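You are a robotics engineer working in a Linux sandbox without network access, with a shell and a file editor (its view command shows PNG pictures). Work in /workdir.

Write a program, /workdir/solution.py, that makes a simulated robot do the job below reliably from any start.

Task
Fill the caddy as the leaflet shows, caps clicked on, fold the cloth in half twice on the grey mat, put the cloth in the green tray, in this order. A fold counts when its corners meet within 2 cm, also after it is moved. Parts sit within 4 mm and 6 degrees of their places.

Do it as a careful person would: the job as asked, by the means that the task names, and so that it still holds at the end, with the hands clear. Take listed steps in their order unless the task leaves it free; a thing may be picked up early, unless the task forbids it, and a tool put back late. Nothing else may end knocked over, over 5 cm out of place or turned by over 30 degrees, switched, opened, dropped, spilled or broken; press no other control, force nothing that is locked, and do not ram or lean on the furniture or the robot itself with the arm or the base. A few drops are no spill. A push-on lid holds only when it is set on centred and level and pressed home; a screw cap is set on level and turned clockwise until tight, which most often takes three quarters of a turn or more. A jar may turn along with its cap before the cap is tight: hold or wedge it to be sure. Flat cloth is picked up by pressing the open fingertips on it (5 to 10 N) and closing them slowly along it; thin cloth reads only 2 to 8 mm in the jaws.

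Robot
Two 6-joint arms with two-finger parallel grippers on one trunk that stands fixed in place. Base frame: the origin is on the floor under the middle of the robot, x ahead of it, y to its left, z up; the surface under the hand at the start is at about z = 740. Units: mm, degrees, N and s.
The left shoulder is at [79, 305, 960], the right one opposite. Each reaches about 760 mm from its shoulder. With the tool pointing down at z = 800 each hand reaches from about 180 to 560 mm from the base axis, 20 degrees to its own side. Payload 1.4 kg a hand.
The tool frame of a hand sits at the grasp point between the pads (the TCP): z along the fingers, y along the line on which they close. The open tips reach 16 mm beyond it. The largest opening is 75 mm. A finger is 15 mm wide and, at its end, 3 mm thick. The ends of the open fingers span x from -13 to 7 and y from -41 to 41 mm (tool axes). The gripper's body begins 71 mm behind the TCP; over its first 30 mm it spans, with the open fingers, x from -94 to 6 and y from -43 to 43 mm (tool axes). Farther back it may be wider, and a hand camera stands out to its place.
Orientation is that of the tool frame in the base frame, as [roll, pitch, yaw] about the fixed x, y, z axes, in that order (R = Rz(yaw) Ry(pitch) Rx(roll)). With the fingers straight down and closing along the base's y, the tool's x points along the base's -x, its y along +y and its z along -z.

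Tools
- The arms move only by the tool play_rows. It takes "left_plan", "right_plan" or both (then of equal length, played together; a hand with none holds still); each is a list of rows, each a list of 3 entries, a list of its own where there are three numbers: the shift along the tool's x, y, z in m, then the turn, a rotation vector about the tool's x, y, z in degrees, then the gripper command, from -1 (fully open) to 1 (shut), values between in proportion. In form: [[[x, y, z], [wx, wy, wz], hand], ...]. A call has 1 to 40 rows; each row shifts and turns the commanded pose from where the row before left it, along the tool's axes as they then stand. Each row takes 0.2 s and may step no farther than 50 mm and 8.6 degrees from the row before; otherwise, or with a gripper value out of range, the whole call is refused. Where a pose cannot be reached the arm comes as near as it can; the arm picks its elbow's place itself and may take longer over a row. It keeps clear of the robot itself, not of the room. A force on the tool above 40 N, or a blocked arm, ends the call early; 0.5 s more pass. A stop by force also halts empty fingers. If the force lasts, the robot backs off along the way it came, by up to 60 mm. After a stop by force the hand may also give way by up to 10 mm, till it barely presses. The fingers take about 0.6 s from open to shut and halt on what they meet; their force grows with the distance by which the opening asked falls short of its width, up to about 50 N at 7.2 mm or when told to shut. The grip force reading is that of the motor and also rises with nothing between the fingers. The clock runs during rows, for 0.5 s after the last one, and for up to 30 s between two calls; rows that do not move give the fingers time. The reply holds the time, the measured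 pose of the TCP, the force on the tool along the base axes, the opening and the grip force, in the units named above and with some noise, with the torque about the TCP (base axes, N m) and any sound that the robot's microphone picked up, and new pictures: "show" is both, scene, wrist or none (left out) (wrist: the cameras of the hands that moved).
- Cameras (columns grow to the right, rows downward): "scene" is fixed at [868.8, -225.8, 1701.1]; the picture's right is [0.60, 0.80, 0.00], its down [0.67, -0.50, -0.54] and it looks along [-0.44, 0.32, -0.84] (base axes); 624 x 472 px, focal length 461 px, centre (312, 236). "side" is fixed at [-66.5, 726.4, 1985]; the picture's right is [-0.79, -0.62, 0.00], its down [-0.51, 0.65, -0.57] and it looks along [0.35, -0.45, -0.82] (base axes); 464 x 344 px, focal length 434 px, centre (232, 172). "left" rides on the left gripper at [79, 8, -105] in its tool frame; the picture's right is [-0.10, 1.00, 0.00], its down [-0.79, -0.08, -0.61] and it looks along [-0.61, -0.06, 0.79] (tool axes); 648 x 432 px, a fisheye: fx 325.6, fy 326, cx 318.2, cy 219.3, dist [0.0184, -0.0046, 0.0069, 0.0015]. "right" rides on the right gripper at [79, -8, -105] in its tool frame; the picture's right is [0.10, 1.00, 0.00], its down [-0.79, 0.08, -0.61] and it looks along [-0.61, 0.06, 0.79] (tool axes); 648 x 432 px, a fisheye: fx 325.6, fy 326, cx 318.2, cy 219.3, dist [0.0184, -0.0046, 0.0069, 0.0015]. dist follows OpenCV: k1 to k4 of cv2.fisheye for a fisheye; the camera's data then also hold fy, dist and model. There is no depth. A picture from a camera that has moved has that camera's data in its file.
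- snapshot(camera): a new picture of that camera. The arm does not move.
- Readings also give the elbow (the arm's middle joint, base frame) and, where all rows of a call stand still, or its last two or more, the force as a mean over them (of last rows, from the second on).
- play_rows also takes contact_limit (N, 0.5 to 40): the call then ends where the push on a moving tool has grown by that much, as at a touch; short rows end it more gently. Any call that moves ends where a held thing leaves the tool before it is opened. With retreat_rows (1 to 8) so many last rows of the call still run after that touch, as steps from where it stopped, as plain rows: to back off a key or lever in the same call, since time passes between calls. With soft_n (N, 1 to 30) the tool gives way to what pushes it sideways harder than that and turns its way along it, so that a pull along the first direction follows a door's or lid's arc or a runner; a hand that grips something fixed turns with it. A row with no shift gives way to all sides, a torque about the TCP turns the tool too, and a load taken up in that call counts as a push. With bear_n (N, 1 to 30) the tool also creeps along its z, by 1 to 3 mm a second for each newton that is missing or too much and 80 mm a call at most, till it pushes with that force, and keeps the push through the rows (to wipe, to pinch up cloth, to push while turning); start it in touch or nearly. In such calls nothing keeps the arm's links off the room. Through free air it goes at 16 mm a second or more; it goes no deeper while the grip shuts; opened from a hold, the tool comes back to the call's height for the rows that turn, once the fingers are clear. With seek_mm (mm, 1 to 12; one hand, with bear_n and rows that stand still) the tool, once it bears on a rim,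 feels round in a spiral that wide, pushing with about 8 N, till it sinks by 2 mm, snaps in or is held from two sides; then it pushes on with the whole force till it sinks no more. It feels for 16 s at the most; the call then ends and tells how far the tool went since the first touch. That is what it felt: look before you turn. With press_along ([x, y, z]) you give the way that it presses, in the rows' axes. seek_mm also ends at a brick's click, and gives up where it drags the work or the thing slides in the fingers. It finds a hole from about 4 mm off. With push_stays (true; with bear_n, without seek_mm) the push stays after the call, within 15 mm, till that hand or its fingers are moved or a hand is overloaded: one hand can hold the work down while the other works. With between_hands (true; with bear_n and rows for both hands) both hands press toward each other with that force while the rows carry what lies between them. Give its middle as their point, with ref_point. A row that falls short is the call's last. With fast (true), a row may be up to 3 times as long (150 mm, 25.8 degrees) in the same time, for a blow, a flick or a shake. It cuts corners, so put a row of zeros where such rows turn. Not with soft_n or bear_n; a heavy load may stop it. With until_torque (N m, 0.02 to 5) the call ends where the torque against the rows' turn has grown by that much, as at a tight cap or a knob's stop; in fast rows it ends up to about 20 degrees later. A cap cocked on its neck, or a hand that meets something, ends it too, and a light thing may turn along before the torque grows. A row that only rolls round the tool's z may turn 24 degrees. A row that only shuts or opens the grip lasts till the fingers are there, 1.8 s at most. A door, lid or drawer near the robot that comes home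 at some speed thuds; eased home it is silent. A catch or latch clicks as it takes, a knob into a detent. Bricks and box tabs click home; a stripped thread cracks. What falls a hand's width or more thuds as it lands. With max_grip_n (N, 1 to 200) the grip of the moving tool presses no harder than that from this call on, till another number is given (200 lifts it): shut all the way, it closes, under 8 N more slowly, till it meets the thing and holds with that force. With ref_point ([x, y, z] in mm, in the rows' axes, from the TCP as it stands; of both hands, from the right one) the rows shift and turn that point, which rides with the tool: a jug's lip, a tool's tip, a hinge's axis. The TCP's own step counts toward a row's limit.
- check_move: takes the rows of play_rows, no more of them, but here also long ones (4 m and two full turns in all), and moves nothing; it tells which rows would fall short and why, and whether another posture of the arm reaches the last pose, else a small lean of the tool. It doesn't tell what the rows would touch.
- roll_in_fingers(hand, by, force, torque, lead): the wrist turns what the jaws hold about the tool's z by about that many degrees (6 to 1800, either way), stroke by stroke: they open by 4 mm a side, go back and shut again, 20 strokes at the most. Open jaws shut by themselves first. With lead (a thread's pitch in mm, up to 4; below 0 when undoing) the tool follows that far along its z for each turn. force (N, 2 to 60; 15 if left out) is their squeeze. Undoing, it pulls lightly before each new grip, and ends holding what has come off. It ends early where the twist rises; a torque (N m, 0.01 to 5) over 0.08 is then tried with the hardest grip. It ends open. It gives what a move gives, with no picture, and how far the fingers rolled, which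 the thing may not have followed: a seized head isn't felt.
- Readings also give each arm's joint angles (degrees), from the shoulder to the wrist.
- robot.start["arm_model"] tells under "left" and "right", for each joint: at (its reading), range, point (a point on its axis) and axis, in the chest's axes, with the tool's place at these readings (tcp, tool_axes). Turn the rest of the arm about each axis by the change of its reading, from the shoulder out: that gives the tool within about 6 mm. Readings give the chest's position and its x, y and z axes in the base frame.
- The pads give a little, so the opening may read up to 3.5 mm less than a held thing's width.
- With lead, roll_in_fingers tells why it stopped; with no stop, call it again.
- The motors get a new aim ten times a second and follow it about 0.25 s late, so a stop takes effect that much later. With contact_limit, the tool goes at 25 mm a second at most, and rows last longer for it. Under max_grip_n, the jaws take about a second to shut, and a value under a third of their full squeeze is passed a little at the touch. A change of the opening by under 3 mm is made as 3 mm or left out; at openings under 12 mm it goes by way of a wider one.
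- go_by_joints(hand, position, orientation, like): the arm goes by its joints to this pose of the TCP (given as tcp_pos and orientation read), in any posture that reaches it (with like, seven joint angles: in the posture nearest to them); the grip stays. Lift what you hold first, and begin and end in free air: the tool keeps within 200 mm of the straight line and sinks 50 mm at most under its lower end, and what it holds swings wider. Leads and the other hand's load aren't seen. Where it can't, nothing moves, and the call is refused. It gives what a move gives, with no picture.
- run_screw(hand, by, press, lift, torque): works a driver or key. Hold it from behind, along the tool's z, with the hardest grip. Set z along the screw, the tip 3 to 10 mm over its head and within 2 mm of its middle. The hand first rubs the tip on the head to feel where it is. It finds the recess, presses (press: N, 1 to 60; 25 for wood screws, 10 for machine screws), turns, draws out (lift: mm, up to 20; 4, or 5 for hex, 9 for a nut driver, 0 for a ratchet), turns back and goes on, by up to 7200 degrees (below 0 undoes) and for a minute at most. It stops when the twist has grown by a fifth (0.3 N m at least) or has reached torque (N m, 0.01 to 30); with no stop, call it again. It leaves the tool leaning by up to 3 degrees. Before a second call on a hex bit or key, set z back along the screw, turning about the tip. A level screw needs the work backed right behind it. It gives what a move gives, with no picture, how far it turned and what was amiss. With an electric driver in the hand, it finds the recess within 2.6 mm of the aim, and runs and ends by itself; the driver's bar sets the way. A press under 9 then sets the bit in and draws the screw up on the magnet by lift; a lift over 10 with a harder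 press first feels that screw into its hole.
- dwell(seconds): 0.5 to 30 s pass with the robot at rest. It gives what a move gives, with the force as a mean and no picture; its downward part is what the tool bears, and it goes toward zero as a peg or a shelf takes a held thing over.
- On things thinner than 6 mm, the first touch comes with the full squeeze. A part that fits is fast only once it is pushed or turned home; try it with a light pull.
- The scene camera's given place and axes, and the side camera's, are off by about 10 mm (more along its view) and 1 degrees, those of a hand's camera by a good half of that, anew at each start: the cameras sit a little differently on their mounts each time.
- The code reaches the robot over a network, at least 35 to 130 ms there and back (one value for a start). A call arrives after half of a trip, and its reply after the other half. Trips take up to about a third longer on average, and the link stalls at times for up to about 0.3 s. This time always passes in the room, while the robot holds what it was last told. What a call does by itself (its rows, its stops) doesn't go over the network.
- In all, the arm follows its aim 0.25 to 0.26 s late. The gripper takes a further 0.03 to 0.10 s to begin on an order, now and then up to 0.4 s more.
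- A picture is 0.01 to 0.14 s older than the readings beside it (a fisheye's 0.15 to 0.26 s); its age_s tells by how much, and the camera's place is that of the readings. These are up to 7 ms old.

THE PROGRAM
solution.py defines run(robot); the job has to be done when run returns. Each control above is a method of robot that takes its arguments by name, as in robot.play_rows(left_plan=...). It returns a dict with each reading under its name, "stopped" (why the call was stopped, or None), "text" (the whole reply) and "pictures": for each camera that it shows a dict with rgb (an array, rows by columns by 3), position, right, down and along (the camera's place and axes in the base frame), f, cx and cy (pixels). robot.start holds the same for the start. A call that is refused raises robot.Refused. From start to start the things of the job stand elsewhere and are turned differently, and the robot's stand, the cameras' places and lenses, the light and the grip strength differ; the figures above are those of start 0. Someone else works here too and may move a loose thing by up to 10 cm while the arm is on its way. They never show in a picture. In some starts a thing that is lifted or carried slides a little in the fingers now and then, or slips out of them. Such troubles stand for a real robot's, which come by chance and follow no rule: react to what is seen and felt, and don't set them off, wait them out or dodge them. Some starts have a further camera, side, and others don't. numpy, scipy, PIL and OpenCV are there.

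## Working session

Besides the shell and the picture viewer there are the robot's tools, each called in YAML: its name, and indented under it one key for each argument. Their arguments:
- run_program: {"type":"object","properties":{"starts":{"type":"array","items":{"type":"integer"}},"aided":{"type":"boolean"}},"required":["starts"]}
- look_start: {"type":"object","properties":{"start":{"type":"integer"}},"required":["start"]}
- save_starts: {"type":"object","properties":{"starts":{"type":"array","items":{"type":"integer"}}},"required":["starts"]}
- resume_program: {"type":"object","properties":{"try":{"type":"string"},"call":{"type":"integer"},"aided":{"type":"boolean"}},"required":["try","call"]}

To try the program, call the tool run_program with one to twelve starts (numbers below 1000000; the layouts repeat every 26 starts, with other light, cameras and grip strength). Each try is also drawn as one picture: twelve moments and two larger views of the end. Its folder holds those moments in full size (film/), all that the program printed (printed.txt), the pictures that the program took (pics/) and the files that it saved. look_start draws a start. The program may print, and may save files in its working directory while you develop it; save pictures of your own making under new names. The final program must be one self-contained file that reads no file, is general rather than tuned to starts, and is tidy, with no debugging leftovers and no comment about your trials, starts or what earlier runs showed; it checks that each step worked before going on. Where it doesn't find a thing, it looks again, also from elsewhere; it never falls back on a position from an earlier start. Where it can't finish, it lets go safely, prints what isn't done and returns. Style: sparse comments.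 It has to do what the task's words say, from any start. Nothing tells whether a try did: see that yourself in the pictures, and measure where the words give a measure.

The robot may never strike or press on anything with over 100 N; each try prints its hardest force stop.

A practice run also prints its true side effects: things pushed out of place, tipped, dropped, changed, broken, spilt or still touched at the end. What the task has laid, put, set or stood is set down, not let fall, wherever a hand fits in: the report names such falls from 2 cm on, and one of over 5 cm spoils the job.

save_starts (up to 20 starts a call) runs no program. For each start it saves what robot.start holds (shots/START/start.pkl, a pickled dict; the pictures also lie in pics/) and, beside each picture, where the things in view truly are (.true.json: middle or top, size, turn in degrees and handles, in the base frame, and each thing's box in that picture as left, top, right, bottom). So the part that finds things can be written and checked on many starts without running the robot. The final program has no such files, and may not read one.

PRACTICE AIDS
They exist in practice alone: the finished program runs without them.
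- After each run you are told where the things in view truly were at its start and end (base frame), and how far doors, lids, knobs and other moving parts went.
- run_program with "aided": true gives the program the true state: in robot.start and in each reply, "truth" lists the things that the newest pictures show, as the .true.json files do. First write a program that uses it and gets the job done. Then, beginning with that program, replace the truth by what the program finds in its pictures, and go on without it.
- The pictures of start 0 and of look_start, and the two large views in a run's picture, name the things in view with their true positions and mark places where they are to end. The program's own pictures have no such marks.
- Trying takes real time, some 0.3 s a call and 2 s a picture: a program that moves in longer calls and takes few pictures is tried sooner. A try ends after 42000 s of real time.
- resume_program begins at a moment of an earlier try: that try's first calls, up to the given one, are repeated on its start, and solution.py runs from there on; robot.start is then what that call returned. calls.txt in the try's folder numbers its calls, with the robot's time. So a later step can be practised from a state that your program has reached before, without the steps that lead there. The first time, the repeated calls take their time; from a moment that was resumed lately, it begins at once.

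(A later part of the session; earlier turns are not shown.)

```bash
cd /workdir; python3 -c "
import pickle,re,collections
D=pickle.load(open('runs/010_start6/D.pkl','rb'))
print(collections.Counter(re.sub(r'[\d.]+','N',t)[:130] for q,t in D).most_common(8))
print(D[0][1],D[1][1])"
```

```text
[('every row is in reach', 73), ("left hand would fall short: row N, N, N, N, N (row N: the arm would meet the robot's body; short by N mm and N degrees; no clear p", 22), ("left hand would fall short: row N, N, N, N (row N: the arm would meet the robot's body; short by N mm and N degrees; no clear post", 21), ("left hand would fall short: row N, N (row N: the arm would meet the robot's body; short by N mm and N degrees; no clear posture re", 17), ("left hand would fall short: row N, N, N, N, N, N (row N: the arm would meet the robot's body; short by N mm and N degrees; no clea", 16), ("left hand would fall short: row N, N, N (row N: the arm would meet the robot's body; short by N mm and N degrees; no clear posture", 15), ("left hand would fall short: row N (row N: the arm would meet the robot's body; short by N mm and N degrees; no clear posture reach", 9), ("left hand would fall short: row N, N, N, N, N, N, N, N, N, N, N (row N: the arm would meet the robot's body; short by N mm and N d", 8)]
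left hand would fall short: row 23, 24, 25, 26, 27, 28, 29, 30, 31, 32, 33, 34, 35 (row 23: the arm would meet the robot's body; short by 8.0 mm and 0.0 degrees; no clear posture reaches the last pose from here) left hand would fall short: row 31, 32, 33, 34, 35, 36 (row 31: the arm would meet the robot's body; short by 9.0 mm and 0.0 degrees; no clear posture reaches the last pose from here)
```

```bash
cd /workdir; cat > t7.py <<'E'
from off import *
import re
from scipy.optimize import minimize
D=pickle.load(open('runs/010_start6/D.pkl','rb'));arm=Arm('left',start_of('runs/010_start6'))
good=[];bad=[]
for q,t in D:
    m=re.search(r'row (\d+): (.*?);',t)
    if not m: good.append(q[-1]);continue
    k=int(m[1])-1
    if 'body' not in m[2]: print(m[2]);continue
    if k>6: bad.append(q[k]);good.append(q[k-1])
G,B=arm.balls(np.array(good),75),arm.balls(np.array(bad),75)
G,B=G[:,list(range(G.shape[1]-7))+[-4,-3,-2,-1]],B[:,list(range(B.shape[1]-7))+[-4,-3,-2,-1]]
def sol(x): return [box(-100,x[0],-x[1],x[1],x[2],x[3]),rod(880,x[5],x[4]).at(flat(60,300,0))]
def loss(x):
    g,b=gap(sol(x),G,200.),gap(sol(x),B,200.);return np.sum(np.maximum(-g,0)**1.5)+np.sum(np.maximum(b,0)**1.5)
r=minimize(loss,[170,450,800,910,70,1000],method='Powell');print(r.x,r.fun)
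g,b=gap(sol(r.x),G,200.),gap(sol(r.x),B,200.);print(np.sort(g)[:25].round(),np.sort(b)[::-1][:40].round())
for i in np.argsort(-b)[:6]: print(bad[i].round(),forward('left',bad[i])[0].round())
for i in np.argsort(g)[:6]: print('g',good[i].round(),forward('left',good[i])[0].round())
E
python3 t7.py
```

```text
[164.91 427.9  790.58 846.71  56.39 992.09] 381.2988836831472
[-10.  -8.  -7.  -6.  -6.  -5.  -4.  -4.  -3.  -3.  -3.  -3.  -3.  -3.  -3.  -3.  -2.  -2.  -2.  -2.  -2.  -2.  -2.  -1.  -1.] [ 7.  5.  5.  5.  5.  5.  5.  4.  4.  4.  4.  3.  3.  3.  3.  3.  3.  3.  2.  2.  2.  2.  2.  2.  2.  2.  1.  1.  1.  1.  1.  1.  0.  0.  0.  0.  0. -0. -0. -0.]
[ 53.  -5. 165.  -6. -75.  64.] [292. 359. 865.]
[-34. -10. 155.  10.  47. -59.] [304. 251. 846.]
[-51. -53. 172.   6.   4.  -3.] [208. 133. 876.]
[ -4.  10. 155.  -3.  -9.  27.] [280. 279. 757.]
[-63.  11. 151. -25.  62. -43.] [316.  89. 854.]
[-38. -14. 157.  -4.  35. -34.] [316. 193. 861.]
g [  4. -12. 157.  27.   7. -22.] [208. 315. 809.]
g [ 31.  19. 146.  29. -20. -35.] [220. 302. 780.]
g [ 38.  18. 150.  17. -23. -27.] [232. 328. 769.]
g [ 24.  23. 141.  34.  10. -94.] [232. 358. 751.]
g [ -48.   24.  124.   53.   16. -105.] [220. 128. 791.]
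g [-31.   8. 158.   6.   5.  72.] [256. 248. 764.]
```

```bash
cd /workdir
cat > t8.py <<'E'
from t3 import *
rows=[]
for s in (16,0,12,1):
    arm,V,P,mat=cal(s);T=camlib.truth(s);W=to_world(mat,T)
    g=Map(mat.p[0]-290,mat.p[0]+290,mat.p[1]+50,mat.p[1]+580,2)
    for th in things()[7:]:
        p=guesses(th,V[:18],g)[0];c=p.carry(np.array([[0,0,20.]]))
        near=sorted([v for v in V if v.sees(c)[0]],key=lambda v:norm(v.pose.p-c));p=fit(th.shape,p,near[:6],[10,10,3,1,1,10])[0]
        out=[]
        for z,sg in((0,-1),(40,1)):
            r=[];best=None
            for v in near:
                e=p.carry(np.array([[0,0,z]]))[0];d=v.pose.p-e;cs=unit(d)@p.R[:,2]*sg;px=cs*326*14/norm(d)
                if px>3:
                    face=sample(v.colour,v.pixels(p.carry(circle(0,0,z,3,8)))).max(1).mean()
                    side=np.median(sample(v.colour,v.pixels(p.carry(np.array([[0,0,k] for k in(12,20,28)]))+10*unit(np.cross(p.R[:,2],np.cross(d,p.R[:,2])))+[[0,0,0]])).max(1))
                    r.append((px,face,face/side))
                    if best is None or px>best[0]: best=(px,v)
            r=np.array(sorted(r)[::-1][:5]).reshape(-1,3);out.append('n%d px%.0f v%s r%s'%(len(r),r[0,0],np.round(np.median(r[:,1]),2),r[:,2].round(1)) if len(r) else '-')
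            if best: u=best[1].pixels(c[0]).astype(int);im=cv2.copyMakeBorder(best[1].rgb[...,::-1],40,40,40,40,0)[u[1]+10:u[1]+70,u[0]+10:u[0]+70]
            else: im=np.zeros((60,60,3),np.uint8)
            rows.append(np.clip(im*1.4,0,255).astype(np.uint8))
        print(s,th.colour,' | '.join(out))
g=Map(0,150,-40,40,.25);p=fit(MARKER,guesses(things()[4],V,Map(300,700,0,400,2))[0],V,[10,10,3,1,1,10])[0];g.xy+=p.p[:2]-[10,0]
for z in(746,751):
    im=np.clip(consensus(g.layers(sorted(V,key=lambda v:norm(v.pose.p-p.p))[:5],z))[...,::-1]*220,0,255).astype(np.uint8).transpose(1,0,2).copy()
    for x in range(0,140,10): cv2.line(im,(4*x+40,0),(4*x+40,20),(0,0,255))
    cv2.imwrite(f'tmp/r{z}.png',im)
mont(rows,8,'tmp/a.png',2.5);cv2.imwrite('tmp/a.png',np.vstack([cv2.imread('tmp/a.png'),np.hstack([cv2.imread('tmp/r746.png'),cv2.imread('tmp/r751.png')])]))
E
python3 build.py; python3 t8.py
```

```text
16 black - | n3 px8 v0.02 r[0.  0.2 0.1]
16 blue - | n1 px4 v0.36 r[0.4]
16 red - | n5 px10 v0.14 r[0.1 0.1 0.2 0.2 0.2]
16 green n3 px10 v0.38 r[0.5 0.7 0.8] | n3 px6 v0.1 r[0.2 0.1 0.1]
0 black n5 px8 v0.04 r[0.1 0.2 0.1 0.2 0.2] | n1 px3 v0.22 r[0.6]
0 blue n5 px9 v0.2 r[0.2 0.3 0.3 0.3 0.3] | -
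0 red - | n5 px8 v0.19 r[0.2 0.2 0.2 0.2 0.3]
0 green n4 px6 v0.36 r[0.4 0.6 1.1 0.6] | n1 px4 v0.14 r[0.2]
12 black n4 px6 v0.24 r[0.  1.  0.7 1.3] | n1 px5 v0.07 r[0.3]
12 blue n5 px10 v0.42 r[0.9 0.5 0.5 0.4 0.7] | -
12 red n5 px9 v0.48 r[0.6 0.6 0.6 0.7 0.7] | n2 px4 v0.2 r[0.2 0.2]
12 green n5 px8 v0.34 r[0.6 0.6 0.7 0.7 0.6] | -
1 black - | n5 px10 v0.16 r[0.  0.6 0.6 0.  0.9]
1 blue n2 px4 v0.5 r[0.7 0.8] | n3 px7 v0.1 r[0.1 0.1 0.1]
1 red - | n5 px9 v0.15 r[0.2 0.2 0.2 0.1 0.2]
1 green n3 px5 v0.19 r[0.4 0.4 0.4] | -
```

View /workdir/tmp/a.png

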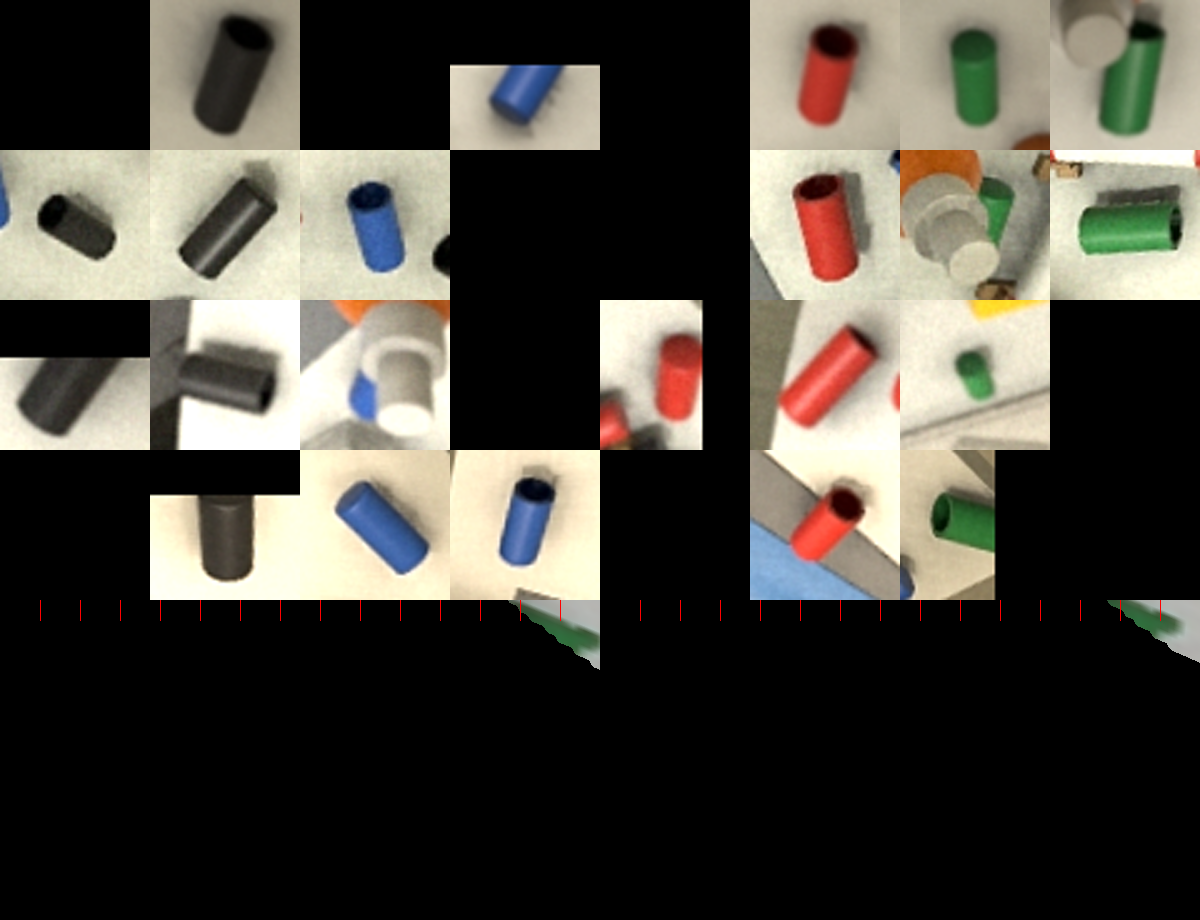

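```bash
cd /workdir && ls -la . src dev runs && wc -l src/*.py
```

```text
.:
total 224
drwxr-xr-x  9 agent agent  4096 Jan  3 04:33 .
drwxr-xr-x 22 root  root   4096 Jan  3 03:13 ..
-rw-r--r--  1 agent agent   496 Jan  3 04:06 build.py
-rw-r--r--  1 agent agent  1136 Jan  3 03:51 cal5.py
-rw-r--r--  1 agent agent   796 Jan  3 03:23 camlib.py
-rw-r--r--  1 agent agent  1435 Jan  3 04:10 ctl.py
-rw-r--r--  1 agent agent   342 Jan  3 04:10 ctl2.py
-rw-r--r--  1 agent agent   565 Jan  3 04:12 ctl3.py
drwxr-xr-x  2 agent agent  4096 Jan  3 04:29 dev
-rw-r--r--  1 agent agent  2137 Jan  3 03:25 exp1.py
-rw-r--r--  1 agent agent  2959 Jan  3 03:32 exp2.py
-rw-r--r--  1 agent agent  1863 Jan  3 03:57 exp3.py
-rw-r--r--  1 agent agent   816 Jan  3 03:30 fit1.py
-rw-r--r--  1 agent agent  1619 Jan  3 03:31 fit2.py
-rw-r--r--  1 agent agent   587 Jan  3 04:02 layouts.py
-rw-r--r--  1 agent agent 38653 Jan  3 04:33 lib.py
-rw-r--r--  1 agent agent   621 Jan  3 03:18 mont.py
-rw-r--r--  1 agent agent   791 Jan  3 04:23 off.py
-rw-r--r--  1 agent agent  1242 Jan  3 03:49 ortho.py
drwxr-xr-x  2 agent agent  4096 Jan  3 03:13 pics
drwxr-xr-x 15 agent agent  4096 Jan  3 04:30 runs
-rw-r--r--  1 agent agent  5871 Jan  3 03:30 sfm.py
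drwxr-xr-x 28 agent agent  4096 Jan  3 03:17 shots
-rw-r--r--  1 agent agent 41261 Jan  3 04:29 solution.py
drwxr-xr-x  2 agent agent  4096 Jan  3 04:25 src
drwxr-xr-x  3 agent agent  4096 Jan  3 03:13 start0
-rw-r--r--  1 agent agent  1768 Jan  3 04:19 t1.py
-rw-r--r--  1 agent agent   497 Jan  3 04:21 t2.py
-rw-r--r--  1 agent agent  1516 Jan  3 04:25 t3.py
-rw-r--r--  1 agent agent   854 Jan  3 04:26 t4.py
-rw-r--r--  1 agent agent  2359 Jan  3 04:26 t5.py
-rw-r--r--  1 agent agent  2581 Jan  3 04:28 t6.py
-rw-r--r--  1 agent agent  1117 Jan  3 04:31 t7.py
-rw-r--r--  1 agent agent  2054 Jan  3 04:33 t8.py
drwxr-xr-x  2 agent agent  4096 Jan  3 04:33 tmp

dev:
total 24
drwxr-xr-x 2 agent agent 4096 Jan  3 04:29 .
drwxr-xr-x 9 agent agent 4096 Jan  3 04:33 ..
-rw-r--r-- 1 agent agent 2130 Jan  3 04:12 ctl1.py
-rw-r--r-- 1 agent agent 1219 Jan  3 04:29 probe.py
-rw-r--r-- 1 agent agent 1383 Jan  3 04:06 rec.py
-rw-r--r-- 1 agent agent 3139 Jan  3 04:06 survey1.py

runs:
total 60
drwxr-xr-x 15 agent agent 4096 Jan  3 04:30 .
drwxr-xr-x  9 agent agent 4096 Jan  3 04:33 ..
drwxr-xr-x  4 agent agent 4096 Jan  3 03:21 003_start0
drwxr-xr-x  4 agent agent 4096 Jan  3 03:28 004_start0
drwxr-xr-x  4 agent agent 4096 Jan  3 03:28 004_start12
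drwxr-xr-x  4 agent agent 4096 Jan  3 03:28 004_start5
drwxr-xr-x  4 agent agent 4096 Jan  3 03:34 005_start16
drwxr-xr-x  4 agent agent 4096 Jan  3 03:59 006_start25
drwxr-xr-x  4 agent agent 4096 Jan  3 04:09 007_start0
drwxr-xr-x  4 agent agent 4096 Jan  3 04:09 007_start1
drwxr-xr-x  4 agent agent 4096 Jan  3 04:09 007_start12
drwxr-xr-x  4 agent agent 4096 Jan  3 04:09 007_start16
drwxr-xr-x  4 agent agent 4096 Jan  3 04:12 008_start8
drwxr-xr-x  4 agent agent 4096 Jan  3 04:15 009_start8
drwxr-xr-x  4 agent agent 4096 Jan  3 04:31 010_start6

src:
total 60
drwxr-xr-x 2 agent agent 4096 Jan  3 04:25 .
drwxr-xr-x 9 agent agent 4096 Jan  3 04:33 ..
-rw-r--r-- 1 agent agent 3738 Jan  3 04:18 a_kin.py
-rw-r--r-- 1 agent agent 4098 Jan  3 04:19 b_shapes.py
-rw-r--r-- 1 agent agent 4511 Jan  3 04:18 c_arm.py
-rw-r--r-- 1 agent agent 8141 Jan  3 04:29 d_view.py
-rw-r--r-- 1 agent agent 8963 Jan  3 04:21 e_calib.py
-rw-r--r-- 1 agent agent 9192 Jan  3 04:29 f_things.py
  115 src/a_kin.py
  101 src/b_shapes.py
   97 src/c_arm.py
  178 src/d_view.py
  151 src/e_calib.py
  167 src/f_things.py
  809 total
```

```bash
cd /workdir && cat src/a_kin.py src/b_shapes.py src/c_arm.py
```

```text
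from functools import cached_property
from itertools import combinations

import cv2
import numpy as np
from scipy import ndimage, sparse
from scipy.spatial.transform import Rotation

UP = np.array([0., 0., 1.])
SHOULDER = {'left': np.array([60., 300., 960.]), 'right': np.array([60., -300., 960.])}
FLANGE_TO_TOOL = np.array([[0., 0., 1.], [0., 1., 0.], [-1., 0., 0.]])
TCP_IN_FLANGE = np.array([166.3, 0., -44.])
Q_LOW = np.array([-148., -88., 2., -88., -88., -118.])
Q_HIGH = np.array([148., 118., 175., 88., 88., 118.])


def unit(v):
    v = np.asarray(v, float)
    return v / np.maximum(np.linalg.norm(v, axis=-1, keepdims=True), 1e-12)


def norm(v):
    return np.linalg.norm(v, axis=-1)


def wrap(a, period=360.):
    return (a + period / 2) % period - period / 2


def heading(deg):
    return np.array([np.cos(np.radians(deg)), np.sin(np.radians(deg)), 0.])


def bearing(v):
    return float(np.degrees(np.arctan2(v[1], v[0])))


def rot(axis, deg):
    a = np.radians(deg)
    i, j = (axis + 1) % 3, (axis + 2) % 3
    R = np.zeros(np.shape(a) + (3, 3))
    R[..., axis, axis] = 1
    R[..., i, i] = R[..., j, j] = np.cos(a)
    R[..., j, i] = np.sin(a)
    R[..., i, j] = -np.sin(a)
    return R


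def turn(v):
    return Rotation.from_rotvec(v, degrees=True).as_matrix()


def turn_of(R):
    return Rotation.from_matrix(R).as_rotvec(degrees=True)


def aim(azimuth, pitch=0., lean=0.):
    """Tool axes: fingers down, swung forward by pitch and sideways by lean, facing azimuth."""
    return rot(2, azimuth) @ rot(0, lean) @ rot(1, -pitch) @ np.diag([-1., 1., -1.])


def chain(side, q):
    """Origins and axes of the six links, and the tool's pose."""
    q = np.asarray(q, float)
    R1 = rot(2, q[..., 0])
    R2 = R1 @ rot(1, q[..., 1])
    R3 = R2 @ rot(1, q[..., 2] - 90)
    R4 = R3 @ rot(1, q[..., 3])
    R5 = R4 @ rot(2, q[..., 4])
    R6 = R5 @ rot(0, q[..., 5])
    p2 = SHOULDER[side] + 20 * R1[..., 0]
    p3 = p2 + 264 * R2[..., 2]
    p4 = p3 + R3 @ np.array([245., 0., 60.])
    p5 = p4 + 74 * R4[..., 0]
    origins = [SHOULDER[side] + 0 * p2, p2, p3, p4, p5, p5]
    return origins, [R1, R2, R3, R4, R5, R6], p5 + R6 @ TCP_IN_FLANGE, R6 @ FLANGE_TO_TOOL


def forward(side, q):
    return chain(side, q)[2:]


def inverse(side, p, R):
    """Joint angles for a tool pose; NaN where the arm is too short."""
    R6 = R @ FLANGE_TO_TOOL.T
    w = p - R6 @ TCP_IN_FLANGE - SHOULDER[side]
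    q1 = np.degrees(np.arctan2(w[..., 1], w[..., 0]))
    M = rot(2, -q1) @ R6
    q5 = np.degrees(np.arcsin(np.clip(M[..., 1, 0], -1, 1)))
    s = np.arctan2(-M[..., 2, 0], M[..., 0, 0])
    q6 = np.degrees(np.arctan2(-M[..., 1, 2], M[..., 1, 1]))
    r = np.hypot(w[..., 0], w[..., 1]) - 20 - 74 * np.cos(s)
    z = w[..., 2] + 74 * np.sin(s)
    d, fore = np.hypot(r, z), np.hypot(245, 60)
    with np.errstate(invalid='ignore'):
        q2 = np.degrees(np.arctan2(r, z) - np.arccos((264 ** 2 + d * d - fore ** 2) / (2 * 264 * d)))
        q3 = 180 - np.degrees(np.arccos((264 ** 2 + fore ** 2 - d * d) / (2 * 264 * fore)) - np.arctan2(60, 245))
    return np.stack([q1, q2, q3, wrap(np.degrees(s) + 90 - q2 - q3), q5, q6], -1)


def slack(q):
    """Degrees left to the nearest joint limit (the stretched elbow counts as one)."""
    room = np.minimum(q - Q_LOW - [0, 0, 20, 0, 0, 0], Q_HIGH - q).min(-1)
    return np.where(np.isnan(room), -99., room)


def joints_of(reply, side):
    a = reply[side + '_joint angles']
    s = -1 if side == 'left' else 1
    return np.array([s * a[0], a[1], a[3], a[4], -s * (a[5] - 90), s * a[6]])


def pose_of(reply, side):
    R = Rotation.from_euler('xyz', reply[side + '_orientation'], degrees=True).as_matrix()
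    return np.array(reply[side + '_tcp_pos'], float), R
TABLE = 740.
MAT, MAT_HALF = 742., 190.
MOUNT = {'left': (np.array([79.08, 8.75, -105.33]), rot(2, 95.58) @ rot(0, -37.76)),
         'right': (np.array([79.07, -6.61, -105.26]), rot(2, 84.4) @ rot(0, -37.74))}
FINGER = np.array([[7, 16], [-5.5, 16], [-62, -38], [-88, -49], [-88, -70], [7, -70.]])


class Pose:
    """A rigid placement, or an array of them."""

    def __init__(self, p=(0., 0., 0.), R=np.eye(3)):
        self.p, self.R = np.array(p, float), np.array(R, float)

    def __mul__(self, other):
        return Pose(self.p + (self.R @ other.p[..., None])[..., 0], self.R @ other.R)

    def __getitem__(self, index):
        shape = np.broadcast_shapes(self.p.shape[:-1], self.R.shape[:-2])
        return Pose(np.broadcast_to(self.p, shape + (3,))[index], np.broadcast_to(self.R, shape + (3, 3))[index])

    def inv(self):
        back = np.swapaxes(self.R, -1, -2)
        return Pose(-(back @ self.p[..., None])[..., 0], back)

    def carry(self, points):
        return points @ np.swapaxes(self.R, -1, -2) + self.p[..., None, :]

    def shifted(self, v):
        return Pose(self.p + v, self.R)

    def toward(self, other, t):
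        t = np.asarray(t, float)[..., None]
        return Pose(self.p + t * (other.p - self.p), self.R @ turn(t * turn_of(self.R.T @ other.R)))


def flat(x, y, z, yaw=0.):
    return Pose([x, y, z], rot(2, yaw))


class Solid:
    """A box, or a cylinder about z, given by its half sizes."""

    def __init__(self, pose, half, round_=False):
        self.pose, self.half, self.round = pose, np.array(half, float), round_

    def at(self, pose):
        return Solid(pose * self.pose, self.half, self.round)

    def distance(self, points):
        d = np.abs((points - self.pose.p) @ self.pose.R)
        if self.round:
            a, b = np.hypot(d[..., 0], d[..., 1]) - self.half[0], d[..., 2] - self.half[2]
            return np.hypot(np.maximum(a, 0), np.maximum(b, 0)) + np.minimum(np.maximum(a, b), 0)
        d -= self.half
        return norm(np.maximum(d, 0)) + np.minimum(d.max(-1), 0)


def box(x0, x1, y0, y1, z0, z1):
    low, high = np.array([x0, y0, z0], float), np.array([x1, y1, z1], float)
    return Solid(Pose((low + high) / 2), (high - low) / 2)


def rod(z0, z1, radius):
    return Solid(Pose([0, 0, (z0 + z1) / 2]), [radius, radius, (z1 - z0) / 2], True)


def gap(solids, balls, cap=30.):
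    """Least distance, up to cap, from balls (..., n, 4: centre and radius) to solids."""
    points = balls.reshape(-1, 4)
    least = np.full(len(points), cap)
    for solid in solids:
        reach = np.abs(solid.pose.R) @ solid.half + cap
        near = np.nonzero((np.abs(points[:, :3] - solid.pose.p) < reach + points[:, 3:]).all(1))[0]
        least[near] = np.minimum(least[near], solid.distance(points[near, :3]) - points[near, 3])
    return least.reshape(balls.shape[:-1]).min(-1)


def along(corners, step, closed=True):
    """Points at most step apart along a polygon."""
    corners = np.asarray(corners, float)
    ends = np.roll(corners, -1, 0) if closed else corners[1:]
    return np.concatenate([np.linspace(a, b, int(norm(b - a) / step) + 1, endpoint=False) for a, b in zip(corners, ends)])


def finger_points(opening, sign, step):
    rim = along(FINGER, step)
    plate = np.r_[rim, [[0, 0], [-8, -12], [-8, -30], [-25, -30], [-8, -50], [-35, -50], [-60, -55]]]
    thick = np.interp(plate[:, 1], [-57, -5, 16], [27, 6, 2.8])
    return np.concatenate([np.c_[plate[:, 0], sign * (opening / 2 + t), plate[:, 1]] for t in (0 * thick, thick)])


def hand_balls(side, opening):
    fingers = np.concatenate([finger_points(opening, sign, 9) for sign in (-1, 1)])
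    body = [[x, y, -86, 17] for x in (-80, -56, -32, -8) for y in (-30, 0, 30)]
    camera = [[*(MOUNT[side][0] - [x, 0, 0]), r] for x, r in ((0, 18), (25, 10), (45, 10), (65, 10))]
    return np.r_[np.c_[fingers, np.zeros(len(fingers))], body, camera, [[-44, 0, -125, 44]]]


def carry_balls(pose, balls):
    centres = pose.carry(balls[:, :3])
    return np.concatenate([centres, np.broadcast_to(balls[:, 3:], centres.shape[:-1] + (1,))], -1)
FLEX = np.array([0., .035, .065, .13, .35, 0.])
BACKLASH = .11
STICTION = np.array([.26, .33, .25, .3, .25, .25])
LINK_MASS = [0., 1.47, .98, .47, .4, .8]
OPEN = 75.


class Stuck(Exception):
    """A step that did not work."""


def joint_axes(frames):
    return [frame[..., k] for frame, k in zip(frames, (2, 1, 1, 1, 2, 0))]


def droop(side, q):
    """Degrees by which the links hang off their motors under their own weight."""
    origins, frames, _, _ = chain(side, q)
    centres = [origins[0], (origins[1] + origins[2]) / 2, (origins[2] + origins[3]) / 2 + 20 * frames[2][..., 2],
               (origins[3] + origins[4]) / 2, origins[4] + 20 * frames[4][..., 0], origins[4] + frames[5] @ [80., 0., -10.]]
    torque = np.stack([sum(np.sum(np.cross(centres[k] - origins[j], -.00981 * LINK_MASS[k] * UP) * axis, -1)
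                           for k in range(j, 6)) for j, axis in enumerate(joint_axes(frames))], -1)
    return FLEX * torque + BACKLASH * np.tanh(torque / .05)


class Arm:
    """One arm. Its joint angles are those of the motors; its poses are true ones, as far as it is calibrated."""

    def __init__(self, side, reply):
        self.side = side
        self.offsets = np.zeros(6)
        self.mount = Pose(*MOUNT[side])
        self.base = Pose()
        self.lens = Lens(reply['pictures'][side])
        self.lead = np.zeros(6)
        self.grip = -1.
        self.read(reply)
        self.order = self.q.copy()

    def read(self, reply):
        self.q = inverse(self.side, *pose_of(reply, self.side))
        if not np.all(np.abs(self.q - joints_of(reply, self.side)) < 3):
            self.q = joints_of(reply, self.side)
        self.q[0] -= BACKLASH * self.lead[0]
        self.opening = reply[self.side + '_grip_width']
        self.force = np.array(reply.get(self.side + '_mean force', reply[self.side + '_ft_force']), float)

    def tool(self, q=None):
        q = self.q if q is None else q
        return self.base * Pose(*forward(self.side, q + self.offsets + droop(self.side, q)))

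    def joints(self, tool):
        local = (self.base.inv() * tool)[...]
        q = inverse(self.side, local.p, local.R) - self.offsets
        return q - droop(self.side, q - droop(self.side, q))

    def balls(self, q, opening, load=None):
        """Balls that cover the arm from the elbow on, and what it holds."""
        origins, frames, _, _ = chain(self.side, q + self.offsets)
        fore = [origins[2] + frames[2] @ [x, 0., z] for x, z in ((0, 0), (60, 55), (120, 60), (180, 60), (245, 60))]
        centres = self.base.carry(np.stack(fore + [origins[4], origins[4] + 35 * frames[4][..., 2]], -2))
        radii = np.broadcast_to(np.array([48., 38, 36, 36, 44, 44, 40])[:, None], centres.shape[:-1] + (1,))
        hand = hand_balls(self.side, opening)
        hand = hand if load is None else np.r_[hand, load]
        return np.concatenate([carry_balls(self.tool(q), hand), np.concatenate([centres, radii], -1)], -2)

    def line(self, goal, step=25., start=None):
        start = start or self.tool()
        n = int(max(norm(goal.p - start.p) / step, norm(turn_of(start.R.T @ goal.R)) / 5)) + 1
        return self.joints(start.toward(goal, np.arange(1, n + 1) / n))

    def sweep(self, vias, step=30.):
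        """A path through joint space, in steps that rows can take."""
        path, start = [], self.q
        for via in vias:
            poses = self.tool(np.linspace(start, via, 25))
            shift = norm(np.diff(poses.p, axis=0)).max()
            swing = norm(turn_of(np.swapaxes(poses.R[:-1], 1, 2) @ poses.R[1:])).max()
            path += list(np.linspace(start, via, int(24 * max(shift / step, swing / 6)) + 2)[1:])
            start = via

    def orders(self, path):
        """Motor orders for a path: each joint is led by as much as friction keeps it back."""
        orders, last = [], self.q
        for q in path:
            moved = np.abs(q - last) > .02
            self.lead = np.where(moved, np.sign(q - last), self.lead)
            last = np.where(moved, q, last)
            orders.append(last + STICTION * self.lead)
        return orders

    def rows(self, orders, grip=None):
        poses = Pose(*forward(self.side, np.array([self.order] + list(orders))))
        steps = poses[:-1].inv() * poses[1:]
        grips = np.broadcast_to(self.grip if grip is None else grip, len(orders))
        return [[(p / 1000).tolist(), w.tolist(), float(g)] for p, w, g in zip(steps.p, turn_of(steps.R), grips)]
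```

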